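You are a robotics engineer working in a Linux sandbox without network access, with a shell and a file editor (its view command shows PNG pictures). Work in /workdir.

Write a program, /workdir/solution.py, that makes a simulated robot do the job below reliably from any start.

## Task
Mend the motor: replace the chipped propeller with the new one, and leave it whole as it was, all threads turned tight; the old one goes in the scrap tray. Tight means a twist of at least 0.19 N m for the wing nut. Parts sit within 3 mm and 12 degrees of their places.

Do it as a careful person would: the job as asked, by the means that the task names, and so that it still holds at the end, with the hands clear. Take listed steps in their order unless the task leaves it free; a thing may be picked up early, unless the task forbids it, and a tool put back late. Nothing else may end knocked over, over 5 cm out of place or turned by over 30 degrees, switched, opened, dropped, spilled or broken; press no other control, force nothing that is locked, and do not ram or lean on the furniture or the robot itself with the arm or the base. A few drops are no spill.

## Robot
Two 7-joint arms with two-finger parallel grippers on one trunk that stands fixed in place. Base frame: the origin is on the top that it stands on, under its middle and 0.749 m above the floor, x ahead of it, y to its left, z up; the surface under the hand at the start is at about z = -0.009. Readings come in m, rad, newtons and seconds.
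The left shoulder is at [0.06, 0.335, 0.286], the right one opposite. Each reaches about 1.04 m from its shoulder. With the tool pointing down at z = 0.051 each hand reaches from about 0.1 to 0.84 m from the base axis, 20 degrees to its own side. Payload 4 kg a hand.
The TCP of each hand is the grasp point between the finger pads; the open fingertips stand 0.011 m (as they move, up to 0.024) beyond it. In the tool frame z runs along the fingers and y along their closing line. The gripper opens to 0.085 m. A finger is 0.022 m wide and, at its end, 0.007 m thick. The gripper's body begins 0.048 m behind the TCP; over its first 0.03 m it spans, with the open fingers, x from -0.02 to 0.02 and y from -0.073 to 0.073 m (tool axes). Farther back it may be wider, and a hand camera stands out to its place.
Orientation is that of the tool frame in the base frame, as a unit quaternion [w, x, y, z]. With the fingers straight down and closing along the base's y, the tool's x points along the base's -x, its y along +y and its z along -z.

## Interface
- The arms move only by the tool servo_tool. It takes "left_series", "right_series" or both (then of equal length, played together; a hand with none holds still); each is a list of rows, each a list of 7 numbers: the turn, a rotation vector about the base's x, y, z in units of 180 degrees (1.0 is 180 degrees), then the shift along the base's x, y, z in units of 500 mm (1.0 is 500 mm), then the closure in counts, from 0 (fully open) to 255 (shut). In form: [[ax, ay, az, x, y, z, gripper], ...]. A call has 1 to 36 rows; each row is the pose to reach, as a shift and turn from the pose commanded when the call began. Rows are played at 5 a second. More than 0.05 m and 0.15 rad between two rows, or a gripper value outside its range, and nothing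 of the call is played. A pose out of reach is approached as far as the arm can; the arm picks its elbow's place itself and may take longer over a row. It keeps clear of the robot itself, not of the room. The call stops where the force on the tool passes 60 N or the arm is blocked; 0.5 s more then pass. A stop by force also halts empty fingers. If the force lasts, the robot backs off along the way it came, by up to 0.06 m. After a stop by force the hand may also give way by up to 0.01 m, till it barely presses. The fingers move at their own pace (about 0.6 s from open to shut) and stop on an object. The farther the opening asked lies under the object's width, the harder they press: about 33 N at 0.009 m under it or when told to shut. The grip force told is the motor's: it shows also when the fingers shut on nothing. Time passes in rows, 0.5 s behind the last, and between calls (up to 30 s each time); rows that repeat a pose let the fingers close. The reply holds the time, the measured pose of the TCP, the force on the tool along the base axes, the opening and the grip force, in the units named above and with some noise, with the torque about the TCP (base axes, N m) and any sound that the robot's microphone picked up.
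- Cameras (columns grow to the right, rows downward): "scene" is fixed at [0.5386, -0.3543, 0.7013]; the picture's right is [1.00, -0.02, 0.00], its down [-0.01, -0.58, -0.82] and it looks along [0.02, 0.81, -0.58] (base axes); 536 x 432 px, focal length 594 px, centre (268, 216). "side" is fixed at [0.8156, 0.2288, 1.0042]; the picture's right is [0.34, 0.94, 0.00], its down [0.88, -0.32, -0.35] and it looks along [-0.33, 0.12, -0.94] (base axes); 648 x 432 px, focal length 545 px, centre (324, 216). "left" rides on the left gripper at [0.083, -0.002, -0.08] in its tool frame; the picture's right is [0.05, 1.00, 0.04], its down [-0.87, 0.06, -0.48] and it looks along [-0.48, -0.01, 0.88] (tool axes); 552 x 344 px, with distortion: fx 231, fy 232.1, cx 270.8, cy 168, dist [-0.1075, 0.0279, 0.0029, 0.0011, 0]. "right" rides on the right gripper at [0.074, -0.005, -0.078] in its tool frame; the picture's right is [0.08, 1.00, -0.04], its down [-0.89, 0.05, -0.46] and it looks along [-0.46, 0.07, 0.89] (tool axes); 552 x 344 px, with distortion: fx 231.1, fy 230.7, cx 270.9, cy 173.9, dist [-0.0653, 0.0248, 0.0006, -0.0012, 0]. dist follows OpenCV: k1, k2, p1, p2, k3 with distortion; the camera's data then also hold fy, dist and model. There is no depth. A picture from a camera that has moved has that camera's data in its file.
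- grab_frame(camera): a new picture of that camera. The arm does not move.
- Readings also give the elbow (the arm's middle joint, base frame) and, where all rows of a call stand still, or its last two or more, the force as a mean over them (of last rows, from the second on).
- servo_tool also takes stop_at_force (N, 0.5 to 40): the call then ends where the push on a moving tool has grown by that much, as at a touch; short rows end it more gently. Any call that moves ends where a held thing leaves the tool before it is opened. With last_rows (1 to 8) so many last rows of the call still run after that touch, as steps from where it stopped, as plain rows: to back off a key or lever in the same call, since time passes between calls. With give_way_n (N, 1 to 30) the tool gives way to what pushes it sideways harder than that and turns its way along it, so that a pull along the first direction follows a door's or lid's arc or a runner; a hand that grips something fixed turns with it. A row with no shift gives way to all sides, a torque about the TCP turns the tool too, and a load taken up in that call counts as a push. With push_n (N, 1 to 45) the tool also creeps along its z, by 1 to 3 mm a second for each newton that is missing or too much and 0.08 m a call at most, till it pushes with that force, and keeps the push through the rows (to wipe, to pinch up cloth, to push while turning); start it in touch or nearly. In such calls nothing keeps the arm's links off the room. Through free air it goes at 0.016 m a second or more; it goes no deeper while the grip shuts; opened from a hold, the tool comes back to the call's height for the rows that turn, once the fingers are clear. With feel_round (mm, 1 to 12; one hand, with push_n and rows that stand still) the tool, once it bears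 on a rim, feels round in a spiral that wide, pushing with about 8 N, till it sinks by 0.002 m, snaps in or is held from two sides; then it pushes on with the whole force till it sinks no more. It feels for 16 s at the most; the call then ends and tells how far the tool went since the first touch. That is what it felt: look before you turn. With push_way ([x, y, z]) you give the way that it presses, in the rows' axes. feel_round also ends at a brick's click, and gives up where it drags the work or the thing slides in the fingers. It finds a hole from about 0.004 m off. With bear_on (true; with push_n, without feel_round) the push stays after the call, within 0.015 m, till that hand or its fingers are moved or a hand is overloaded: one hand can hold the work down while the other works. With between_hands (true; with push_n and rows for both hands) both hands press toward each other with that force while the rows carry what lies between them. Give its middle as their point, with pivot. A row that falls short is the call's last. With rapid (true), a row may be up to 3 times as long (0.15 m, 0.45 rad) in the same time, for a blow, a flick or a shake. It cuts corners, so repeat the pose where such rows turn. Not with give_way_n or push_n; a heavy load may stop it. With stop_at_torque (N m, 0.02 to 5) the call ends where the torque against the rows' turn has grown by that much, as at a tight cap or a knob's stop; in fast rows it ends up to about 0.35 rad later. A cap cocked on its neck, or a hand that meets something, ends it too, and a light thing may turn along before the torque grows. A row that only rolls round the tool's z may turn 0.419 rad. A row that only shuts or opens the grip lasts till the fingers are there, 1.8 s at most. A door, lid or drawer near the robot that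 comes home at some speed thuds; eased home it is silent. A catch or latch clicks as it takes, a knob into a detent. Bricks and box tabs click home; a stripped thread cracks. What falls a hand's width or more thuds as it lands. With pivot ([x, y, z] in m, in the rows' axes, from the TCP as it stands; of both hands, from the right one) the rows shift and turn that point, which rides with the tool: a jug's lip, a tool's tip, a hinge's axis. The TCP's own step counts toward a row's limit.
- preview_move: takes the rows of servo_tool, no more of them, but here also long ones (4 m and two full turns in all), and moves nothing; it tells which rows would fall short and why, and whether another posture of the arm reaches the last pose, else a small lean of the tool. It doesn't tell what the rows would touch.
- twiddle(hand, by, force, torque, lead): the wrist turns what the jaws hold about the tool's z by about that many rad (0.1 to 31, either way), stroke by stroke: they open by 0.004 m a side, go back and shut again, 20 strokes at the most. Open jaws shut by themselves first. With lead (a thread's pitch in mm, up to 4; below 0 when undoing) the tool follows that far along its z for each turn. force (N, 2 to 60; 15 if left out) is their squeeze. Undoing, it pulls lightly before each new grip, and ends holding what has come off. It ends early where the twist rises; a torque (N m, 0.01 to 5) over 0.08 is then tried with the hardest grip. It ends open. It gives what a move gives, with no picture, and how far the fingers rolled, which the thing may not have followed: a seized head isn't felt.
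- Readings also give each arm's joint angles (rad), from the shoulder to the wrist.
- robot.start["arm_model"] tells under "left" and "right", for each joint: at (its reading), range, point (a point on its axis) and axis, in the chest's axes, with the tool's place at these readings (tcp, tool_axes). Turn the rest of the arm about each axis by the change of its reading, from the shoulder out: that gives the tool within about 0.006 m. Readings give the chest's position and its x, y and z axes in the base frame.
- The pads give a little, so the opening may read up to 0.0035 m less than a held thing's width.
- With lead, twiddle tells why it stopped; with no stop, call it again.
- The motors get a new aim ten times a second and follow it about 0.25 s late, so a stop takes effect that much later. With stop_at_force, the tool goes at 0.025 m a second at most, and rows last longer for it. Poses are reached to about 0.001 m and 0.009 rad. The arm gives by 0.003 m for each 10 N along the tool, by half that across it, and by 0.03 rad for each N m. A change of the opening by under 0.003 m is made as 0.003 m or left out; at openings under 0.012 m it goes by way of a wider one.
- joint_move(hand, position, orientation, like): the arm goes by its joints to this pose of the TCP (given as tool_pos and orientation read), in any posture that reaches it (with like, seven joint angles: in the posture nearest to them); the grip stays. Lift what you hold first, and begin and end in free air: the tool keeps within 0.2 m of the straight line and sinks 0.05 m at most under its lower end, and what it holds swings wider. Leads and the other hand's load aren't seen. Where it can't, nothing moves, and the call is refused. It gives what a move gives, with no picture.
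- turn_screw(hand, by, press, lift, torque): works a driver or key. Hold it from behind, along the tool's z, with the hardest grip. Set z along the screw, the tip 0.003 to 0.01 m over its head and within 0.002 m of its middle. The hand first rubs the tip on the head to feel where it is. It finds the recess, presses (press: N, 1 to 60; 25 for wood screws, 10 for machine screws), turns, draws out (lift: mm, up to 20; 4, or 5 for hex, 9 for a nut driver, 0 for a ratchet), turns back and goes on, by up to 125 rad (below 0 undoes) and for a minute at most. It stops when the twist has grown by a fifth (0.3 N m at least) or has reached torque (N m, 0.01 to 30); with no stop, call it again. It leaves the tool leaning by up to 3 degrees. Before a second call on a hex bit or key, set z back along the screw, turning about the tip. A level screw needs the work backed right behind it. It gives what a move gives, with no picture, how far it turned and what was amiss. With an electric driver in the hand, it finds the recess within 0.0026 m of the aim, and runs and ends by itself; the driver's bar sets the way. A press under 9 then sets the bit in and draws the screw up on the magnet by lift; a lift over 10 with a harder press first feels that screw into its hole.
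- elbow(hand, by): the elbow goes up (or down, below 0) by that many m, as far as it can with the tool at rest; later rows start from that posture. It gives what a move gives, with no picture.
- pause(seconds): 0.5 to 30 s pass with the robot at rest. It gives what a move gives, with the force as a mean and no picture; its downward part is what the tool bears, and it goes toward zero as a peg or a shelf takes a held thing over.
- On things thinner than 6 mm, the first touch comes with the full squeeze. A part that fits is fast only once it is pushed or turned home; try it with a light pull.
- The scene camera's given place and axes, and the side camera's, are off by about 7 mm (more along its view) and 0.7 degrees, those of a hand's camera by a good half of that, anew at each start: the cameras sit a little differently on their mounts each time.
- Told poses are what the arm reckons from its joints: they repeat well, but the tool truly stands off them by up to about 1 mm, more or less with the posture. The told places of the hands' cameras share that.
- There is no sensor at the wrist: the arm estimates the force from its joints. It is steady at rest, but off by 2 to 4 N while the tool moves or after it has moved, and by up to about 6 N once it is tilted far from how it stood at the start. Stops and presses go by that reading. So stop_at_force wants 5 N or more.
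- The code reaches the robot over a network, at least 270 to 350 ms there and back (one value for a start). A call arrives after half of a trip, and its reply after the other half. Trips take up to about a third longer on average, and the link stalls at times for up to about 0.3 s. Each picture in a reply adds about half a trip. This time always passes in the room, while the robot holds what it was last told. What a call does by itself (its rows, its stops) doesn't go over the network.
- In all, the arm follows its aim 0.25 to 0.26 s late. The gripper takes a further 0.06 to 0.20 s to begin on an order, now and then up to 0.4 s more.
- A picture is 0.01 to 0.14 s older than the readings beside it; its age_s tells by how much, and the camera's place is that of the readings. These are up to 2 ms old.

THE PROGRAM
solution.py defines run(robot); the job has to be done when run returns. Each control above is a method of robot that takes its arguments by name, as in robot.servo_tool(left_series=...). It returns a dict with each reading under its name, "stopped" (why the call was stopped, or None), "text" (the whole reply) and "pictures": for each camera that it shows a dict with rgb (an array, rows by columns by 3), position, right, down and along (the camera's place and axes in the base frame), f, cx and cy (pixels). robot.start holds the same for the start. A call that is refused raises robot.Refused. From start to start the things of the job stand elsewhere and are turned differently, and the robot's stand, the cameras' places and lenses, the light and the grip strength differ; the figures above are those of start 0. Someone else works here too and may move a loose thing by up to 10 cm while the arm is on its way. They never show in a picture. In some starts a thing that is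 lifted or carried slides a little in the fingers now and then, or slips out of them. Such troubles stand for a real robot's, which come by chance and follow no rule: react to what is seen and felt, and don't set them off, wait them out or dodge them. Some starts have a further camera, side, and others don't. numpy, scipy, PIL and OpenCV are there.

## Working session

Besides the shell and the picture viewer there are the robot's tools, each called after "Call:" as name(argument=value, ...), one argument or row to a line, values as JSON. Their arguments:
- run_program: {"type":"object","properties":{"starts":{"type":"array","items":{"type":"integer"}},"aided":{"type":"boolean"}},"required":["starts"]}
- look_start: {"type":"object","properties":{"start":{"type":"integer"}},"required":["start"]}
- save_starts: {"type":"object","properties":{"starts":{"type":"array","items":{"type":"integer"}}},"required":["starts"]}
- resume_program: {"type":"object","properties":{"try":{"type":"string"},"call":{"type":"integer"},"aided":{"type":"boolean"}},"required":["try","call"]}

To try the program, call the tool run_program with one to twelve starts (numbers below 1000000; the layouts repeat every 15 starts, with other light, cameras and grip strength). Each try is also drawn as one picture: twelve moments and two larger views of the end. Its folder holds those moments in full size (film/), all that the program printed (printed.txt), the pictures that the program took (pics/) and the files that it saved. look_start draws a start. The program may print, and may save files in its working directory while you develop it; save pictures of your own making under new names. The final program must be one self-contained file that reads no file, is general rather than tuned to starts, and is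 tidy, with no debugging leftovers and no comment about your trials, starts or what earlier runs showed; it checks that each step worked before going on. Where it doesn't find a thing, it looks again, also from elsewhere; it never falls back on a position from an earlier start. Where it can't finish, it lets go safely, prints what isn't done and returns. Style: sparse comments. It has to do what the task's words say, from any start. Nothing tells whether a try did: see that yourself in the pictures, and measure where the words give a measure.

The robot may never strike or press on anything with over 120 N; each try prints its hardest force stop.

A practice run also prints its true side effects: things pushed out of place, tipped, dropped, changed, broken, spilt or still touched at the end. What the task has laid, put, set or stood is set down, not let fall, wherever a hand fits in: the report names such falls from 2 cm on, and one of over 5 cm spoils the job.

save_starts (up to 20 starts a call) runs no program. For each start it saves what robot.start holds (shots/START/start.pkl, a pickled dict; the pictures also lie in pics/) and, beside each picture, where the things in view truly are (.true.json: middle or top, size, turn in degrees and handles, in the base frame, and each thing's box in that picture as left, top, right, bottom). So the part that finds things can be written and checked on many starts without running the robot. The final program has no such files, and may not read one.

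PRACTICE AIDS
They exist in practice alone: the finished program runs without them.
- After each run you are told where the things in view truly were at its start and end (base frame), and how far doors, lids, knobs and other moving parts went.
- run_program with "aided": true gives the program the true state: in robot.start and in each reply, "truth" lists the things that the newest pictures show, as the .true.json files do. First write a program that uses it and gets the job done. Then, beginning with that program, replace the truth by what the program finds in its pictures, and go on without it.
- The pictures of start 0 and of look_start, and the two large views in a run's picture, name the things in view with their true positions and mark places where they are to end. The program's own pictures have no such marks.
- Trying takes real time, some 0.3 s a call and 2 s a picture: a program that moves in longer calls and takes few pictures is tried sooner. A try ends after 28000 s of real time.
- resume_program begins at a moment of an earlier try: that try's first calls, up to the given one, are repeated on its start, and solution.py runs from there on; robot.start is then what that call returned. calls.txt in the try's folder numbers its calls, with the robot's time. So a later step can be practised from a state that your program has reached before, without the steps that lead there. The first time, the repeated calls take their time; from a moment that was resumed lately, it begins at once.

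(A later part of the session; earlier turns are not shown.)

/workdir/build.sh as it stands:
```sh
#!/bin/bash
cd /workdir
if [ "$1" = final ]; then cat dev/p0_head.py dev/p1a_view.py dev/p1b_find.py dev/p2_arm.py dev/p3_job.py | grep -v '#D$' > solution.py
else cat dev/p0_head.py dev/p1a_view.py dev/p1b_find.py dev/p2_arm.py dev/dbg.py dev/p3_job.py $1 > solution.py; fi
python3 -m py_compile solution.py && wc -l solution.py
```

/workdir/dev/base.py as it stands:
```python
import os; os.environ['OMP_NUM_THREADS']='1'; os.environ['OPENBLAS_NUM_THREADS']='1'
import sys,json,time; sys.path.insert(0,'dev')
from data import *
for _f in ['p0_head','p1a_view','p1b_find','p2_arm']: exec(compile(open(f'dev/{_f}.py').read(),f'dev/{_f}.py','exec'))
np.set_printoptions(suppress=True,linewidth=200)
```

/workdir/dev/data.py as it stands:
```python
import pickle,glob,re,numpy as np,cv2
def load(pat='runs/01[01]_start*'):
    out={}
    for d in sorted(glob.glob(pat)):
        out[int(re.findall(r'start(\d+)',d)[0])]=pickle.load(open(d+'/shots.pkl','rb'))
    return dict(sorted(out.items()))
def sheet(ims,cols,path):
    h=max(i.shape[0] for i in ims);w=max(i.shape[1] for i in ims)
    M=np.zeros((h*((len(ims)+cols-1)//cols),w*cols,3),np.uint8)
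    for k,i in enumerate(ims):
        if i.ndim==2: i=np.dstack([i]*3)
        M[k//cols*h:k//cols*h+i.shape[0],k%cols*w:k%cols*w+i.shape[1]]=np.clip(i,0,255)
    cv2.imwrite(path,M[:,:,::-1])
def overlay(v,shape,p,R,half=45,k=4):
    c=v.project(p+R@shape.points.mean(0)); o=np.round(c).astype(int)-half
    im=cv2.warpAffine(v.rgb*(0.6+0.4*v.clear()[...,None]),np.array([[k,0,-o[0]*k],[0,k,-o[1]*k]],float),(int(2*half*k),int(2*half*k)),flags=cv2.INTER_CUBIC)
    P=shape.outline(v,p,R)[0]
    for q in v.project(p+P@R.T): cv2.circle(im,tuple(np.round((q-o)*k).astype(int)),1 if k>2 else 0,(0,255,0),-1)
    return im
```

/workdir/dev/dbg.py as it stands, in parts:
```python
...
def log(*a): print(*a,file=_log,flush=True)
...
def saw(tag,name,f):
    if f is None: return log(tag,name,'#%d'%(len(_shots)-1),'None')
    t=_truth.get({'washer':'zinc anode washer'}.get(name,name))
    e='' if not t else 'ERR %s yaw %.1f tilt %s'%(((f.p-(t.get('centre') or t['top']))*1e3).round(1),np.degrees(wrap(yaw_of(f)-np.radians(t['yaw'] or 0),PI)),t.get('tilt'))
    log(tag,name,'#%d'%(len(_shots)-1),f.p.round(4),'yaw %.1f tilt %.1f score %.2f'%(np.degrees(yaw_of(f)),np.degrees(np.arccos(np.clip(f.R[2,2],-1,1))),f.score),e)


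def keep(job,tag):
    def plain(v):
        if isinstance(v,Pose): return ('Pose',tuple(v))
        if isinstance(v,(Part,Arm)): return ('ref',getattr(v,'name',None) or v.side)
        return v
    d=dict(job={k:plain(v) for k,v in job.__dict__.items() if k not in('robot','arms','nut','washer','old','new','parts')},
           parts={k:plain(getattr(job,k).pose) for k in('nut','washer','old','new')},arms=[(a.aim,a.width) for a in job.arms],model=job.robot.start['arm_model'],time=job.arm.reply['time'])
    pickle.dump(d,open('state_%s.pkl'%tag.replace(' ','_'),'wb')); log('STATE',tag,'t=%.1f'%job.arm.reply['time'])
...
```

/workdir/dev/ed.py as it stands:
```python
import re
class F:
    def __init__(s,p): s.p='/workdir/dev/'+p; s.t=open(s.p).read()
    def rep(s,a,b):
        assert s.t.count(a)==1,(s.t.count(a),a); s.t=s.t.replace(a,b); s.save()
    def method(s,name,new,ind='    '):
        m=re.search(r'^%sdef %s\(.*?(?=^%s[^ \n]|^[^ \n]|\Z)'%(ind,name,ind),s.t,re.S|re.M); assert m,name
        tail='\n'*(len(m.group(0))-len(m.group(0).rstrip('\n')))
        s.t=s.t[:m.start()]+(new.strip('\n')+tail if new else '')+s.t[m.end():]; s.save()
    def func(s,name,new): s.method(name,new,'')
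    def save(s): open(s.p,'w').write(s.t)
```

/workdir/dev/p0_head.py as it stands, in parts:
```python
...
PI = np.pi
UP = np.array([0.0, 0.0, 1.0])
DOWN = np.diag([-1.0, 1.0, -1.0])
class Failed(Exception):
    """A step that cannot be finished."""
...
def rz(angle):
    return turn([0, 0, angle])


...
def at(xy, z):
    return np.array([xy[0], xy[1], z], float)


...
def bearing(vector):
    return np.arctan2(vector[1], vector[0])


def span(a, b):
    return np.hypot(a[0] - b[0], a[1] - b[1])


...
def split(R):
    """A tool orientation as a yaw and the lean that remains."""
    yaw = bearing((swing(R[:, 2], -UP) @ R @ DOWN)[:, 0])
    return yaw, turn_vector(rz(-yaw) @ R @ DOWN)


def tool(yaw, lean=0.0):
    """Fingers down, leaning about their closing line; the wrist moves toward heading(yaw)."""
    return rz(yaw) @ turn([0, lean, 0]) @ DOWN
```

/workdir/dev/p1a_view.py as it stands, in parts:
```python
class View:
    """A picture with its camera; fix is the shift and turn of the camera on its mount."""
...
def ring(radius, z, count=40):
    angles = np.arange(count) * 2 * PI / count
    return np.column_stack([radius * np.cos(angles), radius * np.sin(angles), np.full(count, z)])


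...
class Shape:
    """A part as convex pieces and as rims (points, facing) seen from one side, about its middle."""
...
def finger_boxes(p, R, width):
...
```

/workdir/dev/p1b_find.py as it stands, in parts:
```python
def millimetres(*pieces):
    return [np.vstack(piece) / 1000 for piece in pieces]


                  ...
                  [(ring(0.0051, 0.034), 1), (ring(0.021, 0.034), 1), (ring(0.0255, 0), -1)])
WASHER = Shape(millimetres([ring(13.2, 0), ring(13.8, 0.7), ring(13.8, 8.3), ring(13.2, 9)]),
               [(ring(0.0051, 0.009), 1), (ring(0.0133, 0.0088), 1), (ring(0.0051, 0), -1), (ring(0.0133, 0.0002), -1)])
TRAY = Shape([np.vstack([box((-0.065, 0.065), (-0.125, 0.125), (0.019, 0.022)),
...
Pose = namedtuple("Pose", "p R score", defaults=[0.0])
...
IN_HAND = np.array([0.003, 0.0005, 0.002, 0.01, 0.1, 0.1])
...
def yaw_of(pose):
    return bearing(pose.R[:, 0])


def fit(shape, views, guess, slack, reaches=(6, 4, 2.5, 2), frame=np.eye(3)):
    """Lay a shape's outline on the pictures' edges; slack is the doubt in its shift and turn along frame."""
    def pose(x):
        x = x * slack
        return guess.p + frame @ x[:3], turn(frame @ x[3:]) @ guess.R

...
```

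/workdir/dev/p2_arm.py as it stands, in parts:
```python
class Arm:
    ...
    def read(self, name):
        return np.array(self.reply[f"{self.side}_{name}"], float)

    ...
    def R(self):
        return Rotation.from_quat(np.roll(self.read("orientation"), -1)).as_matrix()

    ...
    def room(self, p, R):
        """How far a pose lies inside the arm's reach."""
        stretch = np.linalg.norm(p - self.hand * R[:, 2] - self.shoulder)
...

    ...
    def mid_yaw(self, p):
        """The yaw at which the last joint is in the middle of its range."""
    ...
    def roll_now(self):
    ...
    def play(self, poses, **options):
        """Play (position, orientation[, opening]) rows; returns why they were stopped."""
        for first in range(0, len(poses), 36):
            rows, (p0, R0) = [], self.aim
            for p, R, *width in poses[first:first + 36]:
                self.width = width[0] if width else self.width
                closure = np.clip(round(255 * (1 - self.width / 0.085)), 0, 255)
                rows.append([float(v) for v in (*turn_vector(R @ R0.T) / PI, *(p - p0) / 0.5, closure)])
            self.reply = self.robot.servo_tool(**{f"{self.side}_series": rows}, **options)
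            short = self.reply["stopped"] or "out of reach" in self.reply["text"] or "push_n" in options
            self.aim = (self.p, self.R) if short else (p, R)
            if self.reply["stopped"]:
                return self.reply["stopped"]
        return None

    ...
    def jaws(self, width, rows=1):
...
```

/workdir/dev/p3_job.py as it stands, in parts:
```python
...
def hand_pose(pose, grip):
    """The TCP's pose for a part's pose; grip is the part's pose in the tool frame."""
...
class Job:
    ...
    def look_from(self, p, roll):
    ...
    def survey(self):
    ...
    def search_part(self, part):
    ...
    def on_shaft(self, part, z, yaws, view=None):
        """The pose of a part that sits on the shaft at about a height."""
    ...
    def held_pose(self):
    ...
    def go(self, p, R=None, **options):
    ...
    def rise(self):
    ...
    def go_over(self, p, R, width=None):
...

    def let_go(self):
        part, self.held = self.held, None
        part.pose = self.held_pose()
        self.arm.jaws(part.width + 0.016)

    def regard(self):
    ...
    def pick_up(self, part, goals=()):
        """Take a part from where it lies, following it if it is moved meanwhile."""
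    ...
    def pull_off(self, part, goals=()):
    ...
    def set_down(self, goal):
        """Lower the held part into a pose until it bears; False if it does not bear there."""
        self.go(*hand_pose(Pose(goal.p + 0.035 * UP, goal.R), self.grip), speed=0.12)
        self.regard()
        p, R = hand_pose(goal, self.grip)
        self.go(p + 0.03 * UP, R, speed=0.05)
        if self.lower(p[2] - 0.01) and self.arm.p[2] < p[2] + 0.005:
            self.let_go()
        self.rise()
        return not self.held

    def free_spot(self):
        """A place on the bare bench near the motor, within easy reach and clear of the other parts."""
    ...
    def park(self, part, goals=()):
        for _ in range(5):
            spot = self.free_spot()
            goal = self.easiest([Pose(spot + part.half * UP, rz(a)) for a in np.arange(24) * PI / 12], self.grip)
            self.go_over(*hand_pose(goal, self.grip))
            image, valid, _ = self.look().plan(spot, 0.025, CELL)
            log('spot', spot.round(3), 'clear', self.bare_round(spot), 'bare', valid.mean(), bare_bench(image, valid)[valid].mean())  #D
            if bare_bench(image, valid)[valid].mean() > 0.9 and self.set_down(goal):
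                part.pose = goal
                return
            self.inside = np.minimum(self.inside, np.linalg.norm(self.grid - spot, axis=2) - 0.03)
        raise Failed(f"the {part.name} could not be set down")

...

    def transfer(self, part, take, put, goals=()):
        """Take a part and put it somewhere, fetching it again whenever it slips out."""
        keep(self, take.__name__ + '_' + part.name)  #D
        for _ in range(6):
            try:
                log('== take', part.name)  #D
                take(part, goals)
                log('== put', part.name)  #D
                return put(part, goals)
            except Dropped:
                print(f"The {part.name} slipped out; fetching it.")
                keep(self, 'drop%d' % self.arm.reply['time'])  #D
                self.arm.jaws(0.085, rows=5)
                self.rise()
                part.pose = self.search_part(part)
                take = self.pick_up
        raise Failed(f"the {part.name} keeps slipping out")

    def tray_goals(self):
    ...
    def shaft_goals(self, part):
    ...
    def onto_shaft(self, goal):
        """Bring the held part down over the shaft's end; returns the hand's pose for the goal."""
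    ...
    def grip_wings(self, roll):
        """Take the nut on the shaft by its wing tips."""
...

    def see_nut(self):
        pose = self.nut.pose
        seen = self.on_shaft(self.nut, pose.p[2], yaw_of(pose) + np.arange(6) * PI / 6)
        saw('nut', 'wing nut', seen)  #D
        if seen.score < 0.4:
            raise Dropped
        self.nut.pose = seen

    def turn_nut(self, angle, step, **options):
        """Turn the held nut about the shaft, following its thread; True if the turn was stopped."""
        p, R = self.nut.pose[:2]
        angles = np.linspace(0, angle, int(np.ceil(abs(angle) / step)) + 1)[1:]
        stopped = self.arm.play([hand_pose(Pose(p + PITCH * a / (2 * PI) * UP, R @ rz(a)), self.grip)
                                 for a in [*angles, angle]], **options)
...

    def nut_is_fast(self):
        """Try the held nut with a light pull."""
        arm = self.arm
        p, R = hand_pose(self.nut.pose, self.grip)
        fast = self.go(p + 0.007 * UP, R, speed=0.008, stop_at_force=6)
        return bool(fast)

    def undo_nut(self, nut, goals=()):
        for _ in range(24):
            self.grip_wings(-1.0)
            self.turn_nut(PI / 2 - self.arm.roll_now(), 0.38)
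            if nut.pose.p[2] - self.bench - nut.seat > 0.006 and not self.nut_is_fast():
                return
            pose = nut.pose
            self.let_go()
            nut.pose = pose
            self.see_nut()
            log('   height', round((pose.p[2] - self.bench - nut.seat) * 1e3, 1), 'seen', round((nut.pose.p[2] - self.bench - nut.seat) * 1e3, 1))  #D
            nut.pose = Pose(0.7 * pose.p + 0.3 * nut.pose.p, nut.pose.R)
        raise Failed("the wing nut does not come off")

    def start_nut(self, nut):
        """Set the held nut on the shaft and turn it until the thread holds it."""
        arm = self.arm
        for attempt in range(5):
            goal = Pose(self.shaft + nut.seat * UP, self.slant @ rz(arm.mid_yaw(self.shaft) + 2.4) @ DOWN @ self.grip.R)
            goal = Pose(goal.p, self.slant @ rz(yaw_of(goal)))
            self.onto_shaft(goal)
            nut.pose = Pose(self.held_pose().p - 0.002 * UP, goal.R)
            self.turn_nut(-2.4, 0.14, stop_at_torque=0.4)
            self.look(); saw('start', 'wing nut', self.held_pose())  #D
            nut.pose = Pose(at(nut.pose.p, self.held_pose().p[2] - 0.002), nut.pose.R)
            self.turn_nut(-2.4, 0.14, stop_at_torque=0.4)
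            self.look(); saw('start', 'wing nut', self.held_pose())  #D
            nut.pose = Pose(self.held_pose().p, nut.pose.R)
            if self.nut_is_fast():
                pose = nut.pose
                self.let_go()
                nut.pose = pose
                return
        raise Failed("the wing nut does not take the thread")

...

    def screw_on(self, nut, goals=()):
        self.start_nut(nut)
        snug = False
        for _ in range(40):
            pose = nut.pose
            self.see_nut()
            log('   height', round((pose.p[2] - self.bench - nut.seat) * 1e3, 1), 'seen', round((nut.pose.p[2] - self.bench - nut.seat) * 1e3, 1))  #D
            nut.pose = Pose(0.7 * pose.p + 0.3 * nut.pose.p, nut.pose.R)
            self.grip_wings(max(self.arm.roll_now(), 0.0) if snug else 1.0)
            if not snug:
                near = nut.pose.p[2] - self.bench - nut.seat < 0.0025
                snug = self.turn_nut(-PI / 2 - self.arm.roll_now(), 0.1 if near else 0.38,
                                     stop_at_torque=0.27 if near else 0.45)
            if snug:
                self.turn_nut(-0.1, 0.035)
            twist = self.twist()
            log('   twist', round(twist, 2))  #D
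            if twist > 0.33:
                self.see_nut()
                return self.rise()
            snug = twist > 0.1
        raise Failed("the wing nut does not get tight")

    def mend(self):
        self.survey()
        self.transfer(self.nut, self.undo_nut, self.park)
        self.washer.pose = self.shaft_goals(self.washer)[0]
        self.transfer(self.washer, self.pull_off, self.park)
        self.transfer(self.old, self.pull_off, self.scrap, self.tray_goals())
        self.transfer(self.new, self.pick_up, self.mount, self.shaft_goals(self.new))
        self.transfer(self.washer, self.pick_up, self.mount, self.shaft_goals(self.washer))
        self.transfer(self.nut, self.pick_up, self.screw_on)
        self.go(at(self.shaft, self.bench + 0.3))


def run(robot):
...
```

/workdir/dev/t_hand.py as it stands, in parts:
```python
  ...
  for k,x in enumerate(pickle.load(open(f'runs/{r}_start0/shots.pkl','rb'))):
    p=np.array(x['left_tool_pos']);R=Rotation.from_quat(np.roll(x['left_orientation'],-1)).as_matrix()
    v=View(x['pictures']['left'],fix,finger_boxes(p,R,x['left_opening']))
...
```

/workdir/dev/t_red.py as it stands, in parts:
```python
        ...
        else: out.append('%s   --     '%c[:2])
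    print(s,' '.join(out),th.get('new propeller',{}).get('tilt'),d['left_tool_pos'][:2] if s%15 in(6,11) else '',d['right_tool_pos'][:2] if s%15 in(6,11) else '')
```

```bash
cd /workdir; grep -B12  "STATE drop" runs/016_start11/log.txt | cut -c1-250; grep -A8 "== take wing" runs/016_start11/log.txt | head -9 | cut -c1-250; grep -B8 "== put wing" runs/013_start11/log.txt | cut -c1-250; grep -n " 21[0-9]\.\| 22[0-9]\." runs/016_start11/calls.txt
```

```text
   go t=190.5 p [ 0.2301 -0.3718  0.1464] err [0. 0. 0.] yaw -103.9 roll 1.57 lean [-1.  0.] F [-1.   0.3  1.7] Mz 0.04 open 0.044 stopped in row 2 (right hand): the force on the tool changed by as much as was asked; the commanded pose now lies on th
nut wing nut #18 [ 0.2291 -0.3724  0.1297] yaw 165.9 tilt 0.0 score 0.83 ERR [-0.9 -0.4 -0.3] yaw -0.1 tilt 0
   height 7.8 seen 7.5
   closed t=198.6 p [ 0.2296 -0.3735  0.1468] err [-0.5 -0.8 -0.1] yaw 75.5 roll -1.57 lean [ 1.1 -0.1] F [-0.5  0.6 -0.3] Mz 0.15 open 0.044  
   turned t=202.9 p [ 0.2304 -0.3714  0.1474] err [ 0.3  1.3 -0.3] yaw -103.9 roll 1.57 lean [-1.5  0.1] F [-0.2  8.6 -1.4] Mz 0.13 open 0.044  
   go t=204.3 p [ 0.2304 -0.3715  0.1474] err [0. 0. 0.] yaw -103.8 roll 1.57 lean [-1.7  0.3] F [-2.6  5.8  2.2] Mz 0.15 open 0.044 stopped in row 3 (right hand): the force on the tool changed by as much as was asked; the commanded pose now lies on 
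nut wing nut #19 [ 0.2293 -0.3724  0.1305] yaw 166.6 tilt 0.0 score 0.82 ERR [-0.7 -0.4 -0.5] yaw -0.4 tilt 0
   height 8.5 seen 8.3
   closed t=213.0 p [ 0.2293 -0.3743  0.1477] err [-0.8 -1.6  0.1] yaw 76.4 roll -1.56 lean [ 0.9 -0.3] F [-1.3  0.6 -0.7] Mz 0.24 open 0.044  
   turned t=217.2 p [ 0.2306 -0.3708  0.1487] err [0.5 1.9 0.3] yaw -104.1 roll 1.57 lean [-2.3  0.2] F [ 3.5 14.6 -1.1] Mz 0.11 open 0.044  
   go t=218.8 p [ 0.2303 -0.3712  0.1502] err [0. 0. 0.] yaw -104.1 roll 1.56 lean [-2.4  0.1] F [-1.2 -0.2 -2.6] Mz 0.11 open 0.044 stopped in row 4 (right hand): the force on the tool changed by as much as was asked; the commanded pose now lies on 
nut wing nut #20 [ 0.2292 -0.3724  0.1304] yaw -132.6 tilt 0.0 score 0.12 ERR [-152.8 -239.4  120.4] yaw 60.4 tilt 87
STATE drop220 t=220.1
== take wing nut
   go t=50.4 p [ 0.2301 -0.3727  0.1804] err [-0.  -0.  -0.3] yaw -174.0 roll 0.35 lean [-0.5 -1.6] F [-1.3 -0.1 -0.5] Mz 0.03 open 0.0622  
   go t=53.5 p [ 0.2303 -0.3727  0.1396] err [ 0.2 -0.   0.2] yaw -174.0 roll 0.35 lean [-0.7 -1.6] F [-0.2  1.3  0.1] Mz 0.12 open 0.0622  
   closed t=55.4 p [ 0.2301 -0.3723  0.1397] err [-0.   0.4  0.3] yaw -174.2 roll 0.35 lean [-0.7 -1.7] F [-1.1  1.4  0. ] Mz 0.11 open 0.044  
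   turned t=58.2 p [ 0.2299 -0.3723  0.14  ] err [-0.2  0.4  0.3] yaw -103.9 roll 1.57 lean [-1.2  0.2] F [-5.4  1.9  1.1] Mz 0.23 open 0.044  
nut wing nut #8 [ 0.2294 -0.3723  0.1226] yaw 165.7 tilt 0.0 score 0.76 ERR [-0.6 -0.3  0.6] yaw -0.3 tilt 0
   height 0.5 seen 0.5
   closed t=66.8 p [ 0.2298 -0.3732  0.1397] err [-0.3 -0.5  0. ] yaw 76.0 roll -1.57 lean [1.5 0.1] F [ 0.8 -0.1 -0.6] Mz 0.11 open 0.044  
   turned t=71.1 p [ 0.2299 -0.3713  0.14  ] err [-0.2  1.4 -0.4] yaw -103.1 roll 1.57 lean [-0.8  0.3] F [-0.9  9.  -0.5] Mz 0.14 open 0.044  
   closed t=199.2 p [ 0.229  -0.3749  0.1465] err [-1.2 -2.2  0. ] yaw 76.1 roll -1.56 lean [ 1. -0.] F [-1.9  0.4  0.5] Mz 0.14 open 0.044  
   turned t=203.4 p [ 0.2308 -0.3699  0.147 ] err [ 0.6  2.8 -0.2] yaw -104.4 roll 1.57 lean [-1.7  0.3] F [-1.2 21.9  1.3] Mz 0.0 open 0.044  
   go t=204.8 p [ 0.2307 -0.37    0.147 ] err [0. 0. 0.] yaw -104.2 roll 1.55 lean [-1.6  0.4] F [-2.   1.3 -0.2] Mz 0.09 open 0.044 stopped in row 3 (right hand): the force on the tool changed by as much as was asked; the commanded pose now lies on 
nut wing nut #19 [ 0.2292 -0.3723  0.1302] yaw 166.0 tilt 0.0 score 0.83 ERR [-0.8 -0.3 -0.8] yaw -0.0 tilt 0
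   height 8.2 seen 8.2
   closed t=213.2 p [ 0.2298 -0.3728  0.1477] err [-0.4 -0.1  0.5] yaw 75.7 roll -1.57 lean [ 1.6 -0.2] F [-1.2  1.1 -0.7] Mz 0.2 open 0.044  
   turned t=217.6 p [ 0.2303 -0.3722  0.1484] err [0.1 0.5 0.5] yaw -104.4 roll 1.57 lean [-1.5 -0.1] F [ 1.5 -1.2  0.4] Mz -0.04 open 0.044  
   go t=219.6 p [ 0.2302 -0.3726  0.1553] err [-0.   0.1  0.4] yaw -104.5 roll 1.57 lean [-1.5 -0.1] F [-0.7 -0.1 -2. ] Mz 0.02 open 0.044  
== put wing nut
87:87 211.1 s servo_tool
88:88 213.0 s servo_tool
89:89 217.2 s servo_tool
90:90 218.8 s servo_tool
91:91 220.1 s servo_tool
92:92 220.4 s grab_frame
93:93 222.7 s servo_tool
94:94 224.3 s servo_tool
95:95 225.9 s servo_tool
96:96 228.5 s servo_tool
97:97 228.9 s grab_frame
```

```bash
cd /workdir; grep -rho "the commanded pose now lies[^'\"]*" runs/00*/printed.txt | sort | uniq -c | sort -rn | head -3; python3 - <<'E'
import pickle
for x in pickle.load(open('runs/006_start0/shots.pkl','rb')):
    if x['stopped']: print(x['stopped'])
E
cat >> dev/base.py <<'E'
from PIL import Image
def shots(d):
    M=pickle.load(open(d+'/meta.pkl','rb'))
    fs=[f for f in sorted(glob.glob(d+'/pics/*.png'),key=lambda f:int(os.path.basename(f).split('_')[0])) if not os.path.basename(f).startswith('000')][-len(M):]
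    for m,f in zip(M,fs): m['file']=f; m['T']={t['name']:t for t in m['truth'] or [] if 'centre' in t}
    return M
def view(m):
    pic=json.load(open(m['file'][:-3]+'json')); pic['rgb']=np.array(Image.open(m['file']).convert('RGB'))
    return View(pic,m['fix'],finger_boxes(m['p'],m['R'],m['opening']))
E
ls runs/016_start1/pics | head -8; cat runs/016_start1/pics/$(ls runs/016_start1/pics | grep json | tail -1) | head -c 700
```

```text
      6 the commanded pose now lies on the row
000_left.json
000_left.png
000_right.json
000_right.png
000_scene.json
000_scene.png
000_side.json
000_side.png
{"position": [0.4938, 0.2513, 0.2107], "right": [-0.8408, -0.5406, 0.0285], "down": [-0.4654, 0.7489, 0.4718], "along": [-0.2765, 0.3833, -0.8812], "f": 227.8, "cx": 273.3, "cy": 171.6, "fy": 228.4, "dist": [-0.0759, 0.0091, 0.0008, -0.0002, 0], "model": "radial", "age_s": 0.017}
```

```bash
cd /workdir; grep -rho "the commanded pose now lies.*" runs/00*/printed.txt | sort | uniq -c | sort -rn | head -4 | cut -c1-400
cat > dev/t_wash.py <<'E'
from base import *
ims=[];S=[]
for d in sorted(glob.glob('runs/016_*')):
    for m in shots(d):
        t=m['T'].get('zinc anode washer')
        if t and m['shaft'] is not None and np.linalg.norm(t['centre']-m['p'])<0.03 and abs(t['centre'][2]-m['bench']-0.1085)>0.01: S.append((view(m),np.array(t['centre']),m))
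print(len(S))
# radial profiles of edge strength against the true pose
for v,c,m in S[:12]: ims.append(overlay(v,WASHER,c,np.eye(3),35,4))
sheet(ims,6,'v/a.png')
E
python3 dev/t_wash.py
```

```text
      3 the commanded pose now lies on the row's line, as far along as the tool got"]
      3 the commanded pose now lies on the row's line, as far along as the tool got []
42
```

View /workdir/v/a.png

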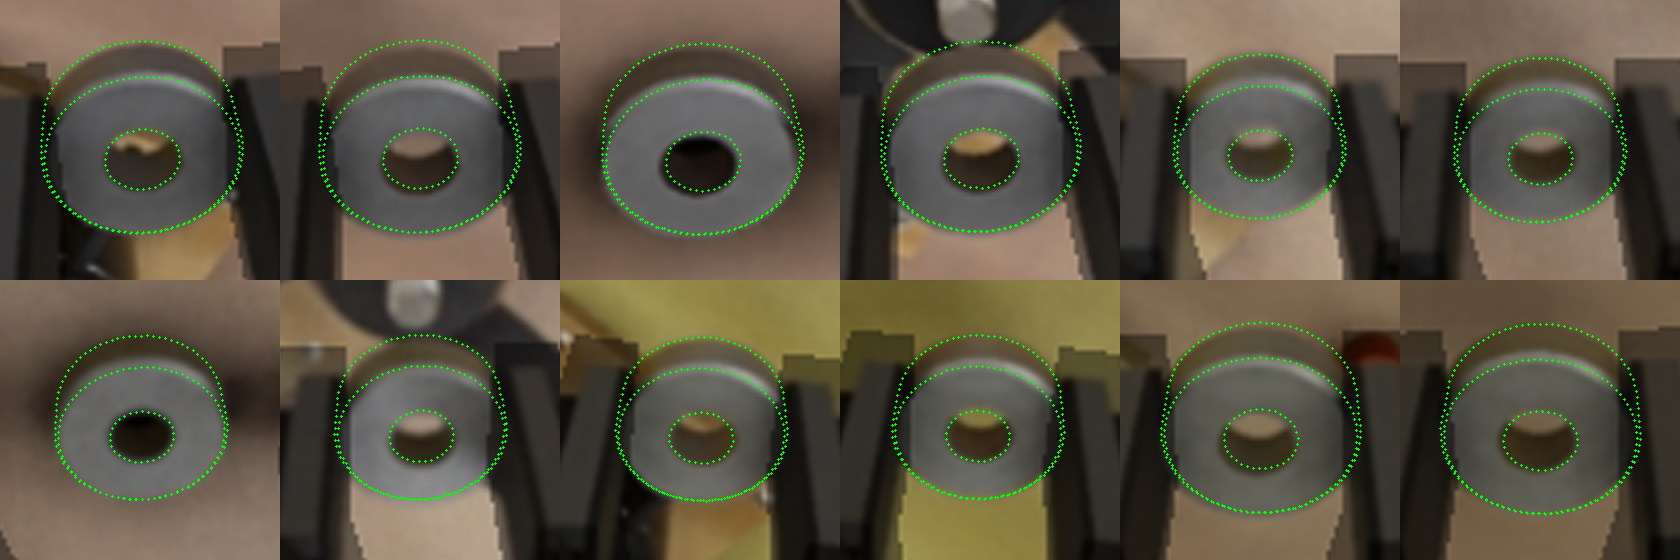

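```bash
cd /workdir; cat >> dev/t_wash.py <<'E'
def make(R,b,rr,rzz,br,bz):
    return Shape(millimetres([ring(R-b,0),ring(R,b),ring(R,9-b),ring(R-b,9)]),[(ring(br/1e3,bz/1e3),1),(ring(rr/1e3,rzz/1e3),1)])
def ev(x,sl=IN_HAND):
    sh=make(*x); o=[]
    for v,c,m in S:
        f=fit(sh,[v],Pose(c,np.eye(3)),sl,(4,2.5,2),m['R']); o.append([f.score,np.degrees(f.R[:,2]@m['R'][:,0]-m['R'][2,0]),*((f.p-c)@m['R']*1e3)])
    o=np.array(o); print(x,o.mean(0).round(2),o.std(0).round(2))
for x in [(13.8,0.65,13.3,8.8,5.1,9),(14,0.7,13.3,8.8,5.1,9),(14,0.7,13.8,8.3,5.2,9),(14,0.7,13.9,8.0,5.2,9),(14,0.5,13.8,8.3,5.3,9),(14,0.7,13.8,8.5,5.3,8.9),(14,1,13.8,8.3,5.2,9)]: ev(x)
ev((14,0.7,13.8,8.3,5.2,9),IN_HAND*[1,1,1,1,0.01,1])
E
python3 dev/t_wash.py
```

```text
42
(13.8, 0.65, 13.3, 8.8, 5.1, 9) [ 0.64  3.72 -0.53 -0.09  0.32] [0.08 2.27 0.62 0.52 0.7 ]
(14, 0.7, 13.3, 8.8, 5.1, 9) [ 0.61  4.05 -1.1  -0.1   1.01] [0.09 2.37 0.65 0.52 0.72]
(14, 0.7, 13.8, 8.3, 5.2, 9) [ 0.7   1.68 -1.1  -0.12  0.89] [0.06 1.27 0.73 0.54 0.87]
(14, 0.7, 13.9, 8.0, 5.2, 9) [ 0.71  1.08 -1.06 -0.12  0.7 ] [0.06 0.86 0.8  0.55 0.88]
(14, 0.5, 13.8, 8.3, 5.3, 9) [ 0.69  1.85 -1.47 -0.12  1.36] [0.06 1.32 0.7  0.55 0.84]
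(14, 0.7, 13.8, 8.5, 5.3, 8.9) [ 0.69  1.95 -1.27 -0.12  1.18] [0.06 1.31 0.74 0.54 0.88]
(14, 1, 13.8, 8.3, 5.2, 9) [ 0.72  1.57 -0.7  -0.11  0.34] [0.06 1.21 0.8  0.53 0.94]
(14, 0.7, 13.8, 8.3, 5.2, 9) [ 0.67  0.01 -0.33 -0.09 -0.06] [0.06 0.   0.84 0.54 0.81]
```

```bash
cd /workdir/dev; python3 - <<'E'
from ed import F
f=F('p1b_find.py')
f.rep('''WASHER = Shape(millimetres([ring(13.2, 0), ring(13.8, 0.7), ring(13.8, 8.3), ring(13.2, 9)]),
               [(ring(0.0051, 0.009), 1), (ring(0.0133, 0.0088), 1), (ring(0.0051, 0), -1), (ring(0.0133, 0.0002), -1)])''',
'''WASHER = Shape(millimetres([ring(13, 0), ring(14, 1), ring(14, 8), ring(13, 9)]),
               [(ring(0.0052, 0.009), 1), (ring(0.0139, 0.008), 1), (ring(0.0052, 0), -1), (ring(0.0139, 0.001), -1)])''')
f=F('p2_arm.py')
f.rep('''            short = self.reply["stopped"] or "out of reach" in self.reply["text"] or "push_n" in options
            self.aim = (self.p, self.R) if short else (p, R)
            if self.reply["stopped"]:
                return self.reply["stopped"]
''','''            stopped = self.reply["stopped"]
            if stopped and "row's line" in stopped:
                way = (p - p0) / np.linalg.norm(p - p0)
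                self.aim = p0 + way * np.dot(self.p - p0, way), R if np.allclose(R, R0, atol=0.005) else self.R
            elif stopped or "out of reach" in self.reply["text"] or "push_n" in options:
                self.aim = self.p, self.R
            else:
                self.aim = p, R
            if stopped:
                return stopped
''')
f=F('p3_job.py')
f.method('let_go','''
    def let_go(self):
        part, self.held = self.held, None
        self.arm.jaws(part.width + 0.016)
''')
f.rep('''                        self.let_go()
                        return self.rise()''','''                        part.pose = goal
                        self.let_go()
                        return self.rise()''')
f.method('nut_is_fast','''
    def nut_is_fast(self):
        """Try the held nut with a light pull."""
        p, R = hand_pose(self.nut.pose, self.grip)
        z = self.arm.p[2]
        self.go(at(p, z + 0.0035), R, speed=0.01)
        log('   pulled', round((self.arm.p[2] - z) * 1e3, 1))  #D
        if self.arm.p[2] > z + 0.002 and not self.go(at(p, z + 0.012), R, speed=0.01, stop_at_force=8):
            return False
        self.go(at(p, z), R, speed=0.04, rest=0)
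        return True
''')
f.method('see_nut','''
    def see_nut(self):
        """Check on the nut on the shaft; returns how far it stands over its seat."""
        nut = self.nut
        for _ in range(2):
            seen = self.on_shaft(nut, nut.pose.p[2], yaw_of(nut.pose) + np.arange(6) * PI / 6)
            saw('nut', 'wing nut', seen); log('   height', round((nut.pose.p[2] - self.bench - nut.seat) * 1e3, 1), 'seen', round((seen.p[2] - self.bench - nut.seat) * 1e3, 1))  #D
            if seen.score > 0.4:
                nut.pose = Pose((nut.pose.p + seen.p) / 2, seen.R)
                return nut.pose.p[2] - self.bench - nut.seat
            self.rise()
        raise Dropped
''')
f.method('undo_nut','''
    def undo_nut(self):
        height = self.nut.pose.p[2] - self.bench - self.nut.seat
        for _ in range(24):
            self.grip_wings(-1.0)
            self.turn_nut(PI / 2 - self.arm.roll_now(), 0.38)
            if height > 0.005 and not self.nut_is_fast():
                return
            self.let_go()
            height = self.see_nut()
        raise Failed("the wing nut does not come off")
''')
f.method('start_nut','''
    def start_nut(self, nut):
        """Set the held nut on the shaft and turn it until the thread holds it."""
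        for attempt in range(5):
            wings = (tool(self.arm.mid_yaw(self.shaft) + 2.4) @ self.grip.R)[:, 0]
            R = self.slant @ rz(bearing(wings))
            self.onto_shaft(Pose(self.shaft + nut.seat * UP, R))
            nut.pose = Pose(self.shaft if attempt % 2 == 0 else self.held_pose().p, R)
            for _ in range(2):
                nut.pose = Pose(at(nut.pose.p, self.held_pose().p[2] - 0.002), nut.pose.R)
                self.turn_nut(-2.4, 0.14, stop_at_torque=0.45)
            if self.nut_is_fast():
                nut.pose = Pose(at(self.shaft, self.held_pose().p[2]), nut.pose.R)
                return self.let_go()
        raise Failed("the wing nut does not take the thread")
''')
f.method('twist','''
    def let_go_of_twist(self):
        """The twist that the hand had on the nut, from what is lost of it on letting go."""
        before = self.arm.read("moment")[2]
        self.let_go()
        log('   twist', round(before - self.arm.read("moment")[2], 2))  #D
        return before - self.arm.read("moment")[2]
''')
f.method('screw_on','''
    def screw_on(self, nut, goals=()):
        """Run the nut down by half turns, then tighten it in small steps."""
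        self.start_nut(nut)
        twist = 0.0
        for _ in range(40):
            height = self.see_nut()
            if twist > 0.36 and height < 0.0025:
                return self.rise()
            snug = twist > 0.12
            self.grip_wings(max(self.arm.roll_now(), -0.5) if snug else 1.0)
            if not snug:
                step, torque = (0.1, 0.27) if height < 0.0025 else (0.38, 0.45)
                snug = self.turn_nut(-PI / 2 - self.arm.roll_now(), step, stop_at_torque=torque)
            if snug:
                self.turn_nut(-0.1, 0.035)
            twist = self.let_go_of_twist()
        raise Failed("the wing nut does not get tight")
''')
f.method('transfer','''
    def transfer(self, part, put, goals=()):
        """Take a part and put it somewhere, fetching it again whenever it slips out."""
        keep(self, put.__name__ + '_' + part.name)  #D
        for _ in range(6):
            try:
                log('== take', part.name)  #D
                if span(part.pose.p, self.shaft) > 0.004:
                    self.pick_up(part, goals)
                elif part is self.nut:
                    self.undo_nut()
                else:
                    self.pull_off(part, goals)
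                log('== put', part.name)  #D
                return put(part, goals)
            except Dropped:
                print(f"The {part.name} slipped out; fetching it.")
                keep(self, 'drop%d' % self.arm.reply['time'])  #D
                self.rise()
                part.pose = self.search_part(part)
        raise Failed(f"the {part.name} keeps slipping out")
''')
f.method('mend','''
    def mend(self):
        self.survey()
        self.washer.pose = self.shaft_goals(self.washer)[0]
        self.transfer(self.nut, self.park)
        self.transfer(self.washer, self.park)
        self.transfer(self.old, self.scrap, self.tray_goals())
        self.transfer(self.new, self.mount, self.shaft_goals(self.new))
        self.transfer(self.washer, self.mount, self.shaft_goals(self.washer))
        self.transfer(self.nut, self.screw_on)
        self.go(at(self.shaft, self.bench + 0.3))
''')
E
cd ..; grep -h "^STATE" runs/016_start3/log.txt; ls runs/016_start3/*.pkl
```

```text
STATE undo_nut_wing nut t=43.1
STATE pull_off_washer t=210.9
STATE pull_off_chipped propeller t=238.1
STATE pick_up_new propeller t=267.4
STATE pick_up_washer t=305.6
STATE pick_up_wing nut t=338.4
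runs/016_start3/meta.pkl
runs/016_start3/state_pick_up_new_propeller.pkl
runs/016_start3/state_pick_up_washer.pkl
runs/016_start3/state_pick_up_wing_nut.pkl
runs/016_start3/state_pull_off_chipped_propeller.pkl
runs/016_start3/state_pull_off_washer.pkl
runs/016_start3/state_undo_nut_wing_nut.pkl
```

```bash
cd /workdir/dev; cat > x2.py <<'E'
def run(robot):
    job=Job(robot); rng=np.random.default_rng(int(abs(robot.start['left_tool_pos'][0])*1e4+abs(robot.start['right_tool_pos'][1])*1e7))
    job.survey(); a=job.arm
    job.washer.pose = job.shaft_goals(job.washer)[0]
    def drop(part,a0,a1,lo,hi,R=None):
        try:
            u=rng.uniform(lo,hi); job.go_over(a0+u*(a1-a0),a.aim[1] if R is None else R)
            job.held=None; a.jaws(0.085)
        except Dropped: u=-1
        job.rise()
        near=a.p; way = 1 if a.roll_now() > 0 else -1; t=None
        name={'washer':'zinc anode washer'}.get(part.name,part.name)
        for h in (0.3,0.2):
            for roll in (2.1,0,-2.1):
                job.look_from(at(near,job.bench+h),way*roll); t=_truth.get(name,t); _shots[-1]['tag']=(name,h)
            way=-way
            if not t: break
            near=np.array(t['centre'])
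            if a.room(at(near,job.bench+0.2),DOWN)<0: break
        pickle.dump(_shots,open('meta.pkl','wb'))
        log('FELL',name,'u %.2f'%u,t and ((t['centre']-job.shaft).round(3),round(span(t['centre'],job.shaft),3),t['yaw'],t['tilt']))
        if t: part.pose=Pose(np.array(t['centre']),rz(np.radians(t['yaw'] or 0)))
        return t
    try:
        job.undo_nut(); drop(job.nut,job.shaft,job.free_spot(),0.1,1)
        job.pull_off(job.washer); drop(job.washer,job.shaft,job.free_spot(),0.1,1)
        try: job.pull_off(job.old,job.tray_goals())
        except Dropped: job.pull_off(job.old,job.tray_goals())
        drop(job.old,job.shaft,job.tray.p,0.05,0.9)
        for k in range(3):
            job.pick_up(job.new); t=drop(job.new,job.shaft,job.new.pose.p,0.02,0.6)
            if not t or t['tilt']>2 or t['centre'][2]>job.bench+0.02: break
    except (Failed,Dropped) as e: log('END',repr(e))
E
cd ..; ./build.sh dev/x2.py
```

```text
1180 solution.py
```

Call:
run_program(
  starts=[13,14,15,16,17,18,19,20,21,22,23,26],
  aided=true,
)

```text
start 13: the program ran to its end; ended at 438 s after 199 calls; force stops 0; side effects: tp old was dropped, not set down; picture: runs/017_start13/film.png
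truly, at the start (base frame, m): new propeller middle [0.35, 0.271, 0.008], turned -32.0 degrees; zinc anode washer middle [0.512, 0.374, 0.1], turned 45.0 degrees; wing nut middle [0.512, 0.374, 0.115], turned 45.0 degrees; chipped propeller middle [0.512, 0.374, 0.078], turned 45.0 degrees; scrap tray top [0.64, 0.497, -0.005], turned 52.0 degrees; leaflet middle [0.309, 0.563, 0.124], turned 50.0 degrees; yellow plug middle [0.091, 0.188, -0.001], turned 27.0 degrees; scrap tray middle [0.64, 0.497, 0.002], turned 52.0 degrees
truly, at the end (base frame, m):

start 14: the program ran to its end; ended at 541 s after 253 calls; force stops 0; side effects: tp new was dropped, not set down; picture: runs/017_start14/film.png
truly, at the start (base frame, m): new propeller middle [0.305, 0.239, 0.01], turned 150.0 degrees; zinc anode washer middle [0.523, 0.398, 0.101], turned 44.0 degrees; wing nut middle [0.523, 0.398, 0.117], turned 44.0 degrees; chipped propeller middle [0.523, 0.398, 0.08], turned 44.0 degrees; scrap tray top [0.664, 0.549, -0.004], turned 52.0 degrees; leaflet middle [0.288, 0.587, 0.125], turned 35.0 degrees
truly, at the end (base frame, m): new propeller middle [0.46, 0.333, 0.016], turned 111.0 degrees; zinc anode washer middle [0.665, 0.362, -0.003], turned 20.0 degrees; wing nut middle [0.573, 0.304, 0.003], turned -55.0 degrees; chipped propeller middle [0.542, 0.477, 0.032], turned 23.0 degrees; scrap tray top [0.665, 0.55, -0.004], turned 52.0 degrees; leaflet middle [0.288, 0.587, 0.125], turned 35.0 degrees; scrap tray middle [0.665, 0.55, 0.004], turned 52.0 degrees

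start 15: the program ran to its end; ended at 377 s after 169 calls; force stops 0; side effects: tp old was dropped, not set down; picture: runs/017_start15/film.png
truly, at the start (base frame, m): new propeller middle [0.381, 0.322, 0.008], turned -70.0 degrees; zinc anode washer middle [0.505, 0.412, 0.099], turned 46.0 degrees; wing nut middle [0.505, 0.412, 0.114], turned 46.0 degrees; chipped propeller middle [0.505, 0.412, 0.078], turned 46.0 degrees; scrap tray top [0.649, 0.559, -0.006], turned 54.0 degrees; leaflet middle [0.399, 0.677, 0.123], turned 47.0 degrees; yellow plug middle [0.092, 0.183, -0.002], turned 9.0 degrees
truly, at the end (base frame, m):

start 16: the program ran to its end; ended at 346 s after 159 calls; force stops 0; side effects: tp nut on the floor; tp old was dropped, not set down; picture: runs/017_start16/film.png
truly, at the start (base frame, m): new propeller middle [0.288, 0.158, 0.009], turned -179.0 degrees; zinc anode washer middle [0.444, 0.307, 0.1], turned 44.0 degrees; wing nut middle [0.444, 0.307, 0.117], turned -48.0 degrees; chipped propeller middle [0.444, 0.307, 0.079], turned 44.0 degrees; scrap tray top [0.601, 0.43, -0.005], turned 26.0 degrees; leaflet middle [0.257, 0.589, 0.124], turned 49.0 degrees; scrap tray middle [0.601, 0.43, 0.003], turned 26.0 degrees
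truly, at the end (base frame, m): new propeller middle [0.435, 0.027, 0.009], turned -111.0 degrees; zinc anode washer middle [0.449, 0.254, 0.008], turned 50.0 degrees; wing nut middle [0.745, 0.109, -0.738], turned -74.0 degrees; chipped propeller middle [0.58, 0.4, 0.024], turned 40.0 degrees; scrap tray top [0.602, 0.431, -0.005], turned 26.0 degrees

start 17: the program ran to its end; ended at 351 s after 161 calls; force stops 0; side effects: tp old was dropped, not set down; picture: runs/017_start17/film.png
truly, at the start (base frame, m): new propeller middle [0.257, 0.358, 0.008], turned 137.0 degrees; zinc anode washer middle [0.467, 0.462, 0.1], turned 50.0 degrees; wing nut middle [0.467, 0.462, 0.118], turned -19.0 degrees; chipped propeller middle [0.467, 0.462, 0.078], turned 50.0 degrees; scrap tray top [0.575, 0.6, -0.005], turned 31.0 degrees; leaflet middle [0.225, 0.701, 0.124], turned 56.0 degrees; scrap tray middle [0.575, 0.6, 0.002], turned 31.0 degrees
truly, at the end (base frame, m):

start 18: the program ran to its end; ended at 413 s after 193 calls; force stops 0; side effects: tp old was dropped, not set down; picture: runs/017_start18/film.png
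truly, at the start (base frame, m): new propeller middle [0.281, 0.29, 0.011], turned -41.0 degrees; zinc anode washer middle [0.5, 0.37, 0.103], turned 44.0 degrees; wing nut middle [0.5, 0.37, 0.118], turned 44.0 degrees; chipped propeller middle [0.5, 0.37, 0.081], turned 44.0 degrees; scrap tray top [0.621, 0.512, -0.002], turned 33.0 degrees; leaflet middle [0.36, 0.656, 0.127], turned 31.0 degrees; scrap tray middle [0.621, 0.512, 0.005], turned 33.0 degrees; yellow plug middle [0.066, 0.166, 0.002], turned 86.0 degrees
truly, at the end (base frame, m):

start 19: the program crashed; ended at 424 s after 192 calls; force stops 0; side effects: tp new on the floor; tp old was dropped, not set down; picture: runs/017_start19/film.png
truly, at the start (base frame, m): new propeller middle [0.478, 0.155, 0.01], turned -42.0 degrees; zinc anode washer middle [0.531, 0.378, 0.101], turned 43.0 degrees; wing nut middle [0.531, 0.378, 0.117], turned -139.0 degrees; chipped propeller middle [0.531, 0.378, 0.08], turned 43.0 degrees; scrap tray top [0.667, 0.496, -0.004], turned 50.0 degrees; leaflet middle [0.368, 0.677, 0.126], turned 45.0 degrees; scrap tray middle [0.667, 0.496, 0.004], turned 50.0 degrees; yellow plug middle [0.111, 0.157, 0.001], turned 62.0 degrees
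truly, at the end (base frame, m): new propeller middle [0.574, -0.587, -0.73], turned 15.0 degrees; zinc anode washer middle [0.599, 0.387, 0.009], turned 122.0 degrees; wing nut middle [0.596, 0.253, 0.003], turned -131.0 degrees; chipped propeller middle [0.589, 0.449, 0.012], turned -19.0 degrees; scrap tray top [0.674, 0.502, -0.004], turned 50.0 degrees
Traceback (most recent call last):
  File "solution.py", line 1178, in run
    job.pick_up(job.new); t=drop(job.new,job.shaft,job.new.pose.p,0.02,0.6)
    ~~~~~~~~~~~^^^^^^^^^
  File "solution.py", line 863, in pick_up
    if self.go(p + height * UP, R, **options):
       ~~~~~~~^^^^^^^^^^^^^^^^^^^^^^^^^^^^^^^
  File "solution.py", line 797, in go
    stopped = self.arm.move(p, R, **options)
  File "solution.py", line 520, in move
    return self.play([(p0 + s * (p - p0), rz(yaw0 + s * yaw) @ turn(lean0 + s * (lean1 - lean0)) @ DOWN)
           ~~~~~~~~~^^^^^^^^^^^^^^^^^^^^^^^^^^^^^^^^^^^^^^^^^^^^^^^^^^^^^^^^^^^^^^^^^^^^^^^^^^^^^^^^^^^^
  File "solution.py", line 492, in play
    self.reply = self.robot.servo_tool(**{f"{self.side}_series": rows}, **options)
                 ~~~~~~~~~~~~~~~~~~~~~^^^^^^^^^^^^^^^^^^^^^^^^^^^^^^^^^^^^^^^^^^^^
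Refused: row 1 steps farther than a row can; nothing moved

start 20: the program ran to its end; ended at 357 s after 167 calls; force stops 0; side effects: tp old was dropped, not set down; picture: runs/017_start20/film.png
truly, at the start (base frame, m): new propeller middle [0.423, 0.225, 0.012], turned -171.0 degrees; zinc anode washer middle [0.467, 0.446, 0.104], turned 52.0 degrees; wing nut middle [0.467, 0.446, 0.119], turned 52.0 degrees; chipped propeller middle [0.467, 0.446, 0.082], turned 52.0 degrees; scrap tray top [0.595, 0.594, -0.001], turned 60.0 degrees; leaflet middle [0.231, 0.627, 0.128], turned 38.0 degrees
truly, at the end (base frame, m):

start 21: the program ran to its end; ended at 519 s after 229 calls; force stops 0; side effects: tp old was dropped, not set down; tp new was dropped, not set down; picture: runs/017_start21/film.png
truly, at the start (base frame, m): new propeller middle [0.244, -0.322, 0.016], turned 113.0 degrees; zinc anode washer middle [0.209, -0.601, 0.108], turned -88.0 degrees; wing nut middle [0.209, -0.601, 0.126], turned -119.0 degrees; chipped propeller middle [0.209, -0.601, 0.086], turned -88.0 degrees; scrap tray top [0.214, -0.81, 0.002], turned -96.0 degrees; yellow plug middle [0.396, -0.123, 0.007], turned -133.0 degrees; scrap tray middle [0.214, -0.81, 0.01], turned -96.0 degrees
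truly, at the end (base frame, m): new propeller middle [0.151, -0.449, 0.016], turned -82.0 degrees; zinc anode washer middle [0.313, -0.489, 0.004], turned -96.0 degrees; wing nut middle [0.085, -0.635, 0.009], turned 123.0 degrees; chipped propeller middle [0.22, -0.716, 0.023], turned -110.0 degrees; scrap tray top [0.214, -0.814, 0.002], turned -97.0 degrees; leaflet middle [0.487, -0.519, 0.132], turned -95.0 degrees; scrap tray middle [0.214, -0.814, 0.01], turned -97.0 degrees

start 22: the program ran to its end; ended at 383 s after 169 calls; force stops 0; side effects: tp old was dropped, not set down; picture: runs/017_start22/film.png
truly, at the start (base frame, m): new propeller middle [0.492, 0.188, 0.012], turned -152.0 degrees; zinc anode washer middle [0.468, 0.384, 0.104], turned 47.0 degrees; wing nut middle [0.468, 0.384, 0.119], turned 47.0 degrees; chipped propeller middle [0.468, 0.384, 0.082], turned 47.0 degrees; scrap tray top [0.585, 0.554, -0.001], turned 60.0 degrees; leaflet middle [0.315, 0.633, 0.128], turned 57.0 degrees; scrap tray middle [0.585, 0.554, 0.006], turned 60.0 degrees
truly, at the end (base frame, m):

start 23: the program ran to its end; ended at 378 s after 176 calls; force stops 0; side effects: tp old was dropped, not set down; picture: runs/017_start23/film.png
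truly, at the start (base frame, m): new propeller middle [0.339, 0.211, 0.009], turned 15.0 degrees; zinc anode washer middle [0.498, 0.416, 0.1], turned 48.0 degrees; wing nut middle [0.498, 0.416, 0.118], turned -72.0 degrees; chipped propeller middle [0.498, 0.416, 0.079], turned 48.0 degrees; scrap tray top [0.606, 0.558, -0.005], turned 53.0 degrees; leaflet middle [0.209, 0.585, 0.124], turned 54.0 degrees; scrap tray middle [0.606, 0.558, 0.003], turned 53.0 degrees
truly, at the end (base frame, m):

start 26: the program ran to its end; ended at 436 s after 182 calls; force stops 0; side effects: tp old was dropped, not set down; picture: runs/017_start26/film.png
truly, at the start (base frame, m): new propeller middle [0.158, -0.123, 0.015], turned 176.0 degrees; zinc anode washer middle [0.23, -0.372, 0.107], turned -84.0 degrees; wing nut middle [0.23, -0.372, 0.122], turned -84.0 degrees; chipped propeller middle [0.23, -0.372, 0.085], turned -84.0 degrees; scrap tray top [0.275, -0.565, 0.002], turned -93.0 degrees; leaflet middle [0.516, -0.246, 0.131], turned -80.0 degrees; scrap tray middle [0.275, -0.565, 0.009], turned -93.0 degrees; yellow plug middle [0.367, 0.099, 0.006], turned -104.0 degrees
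truly, at the end (base frame, m):
```

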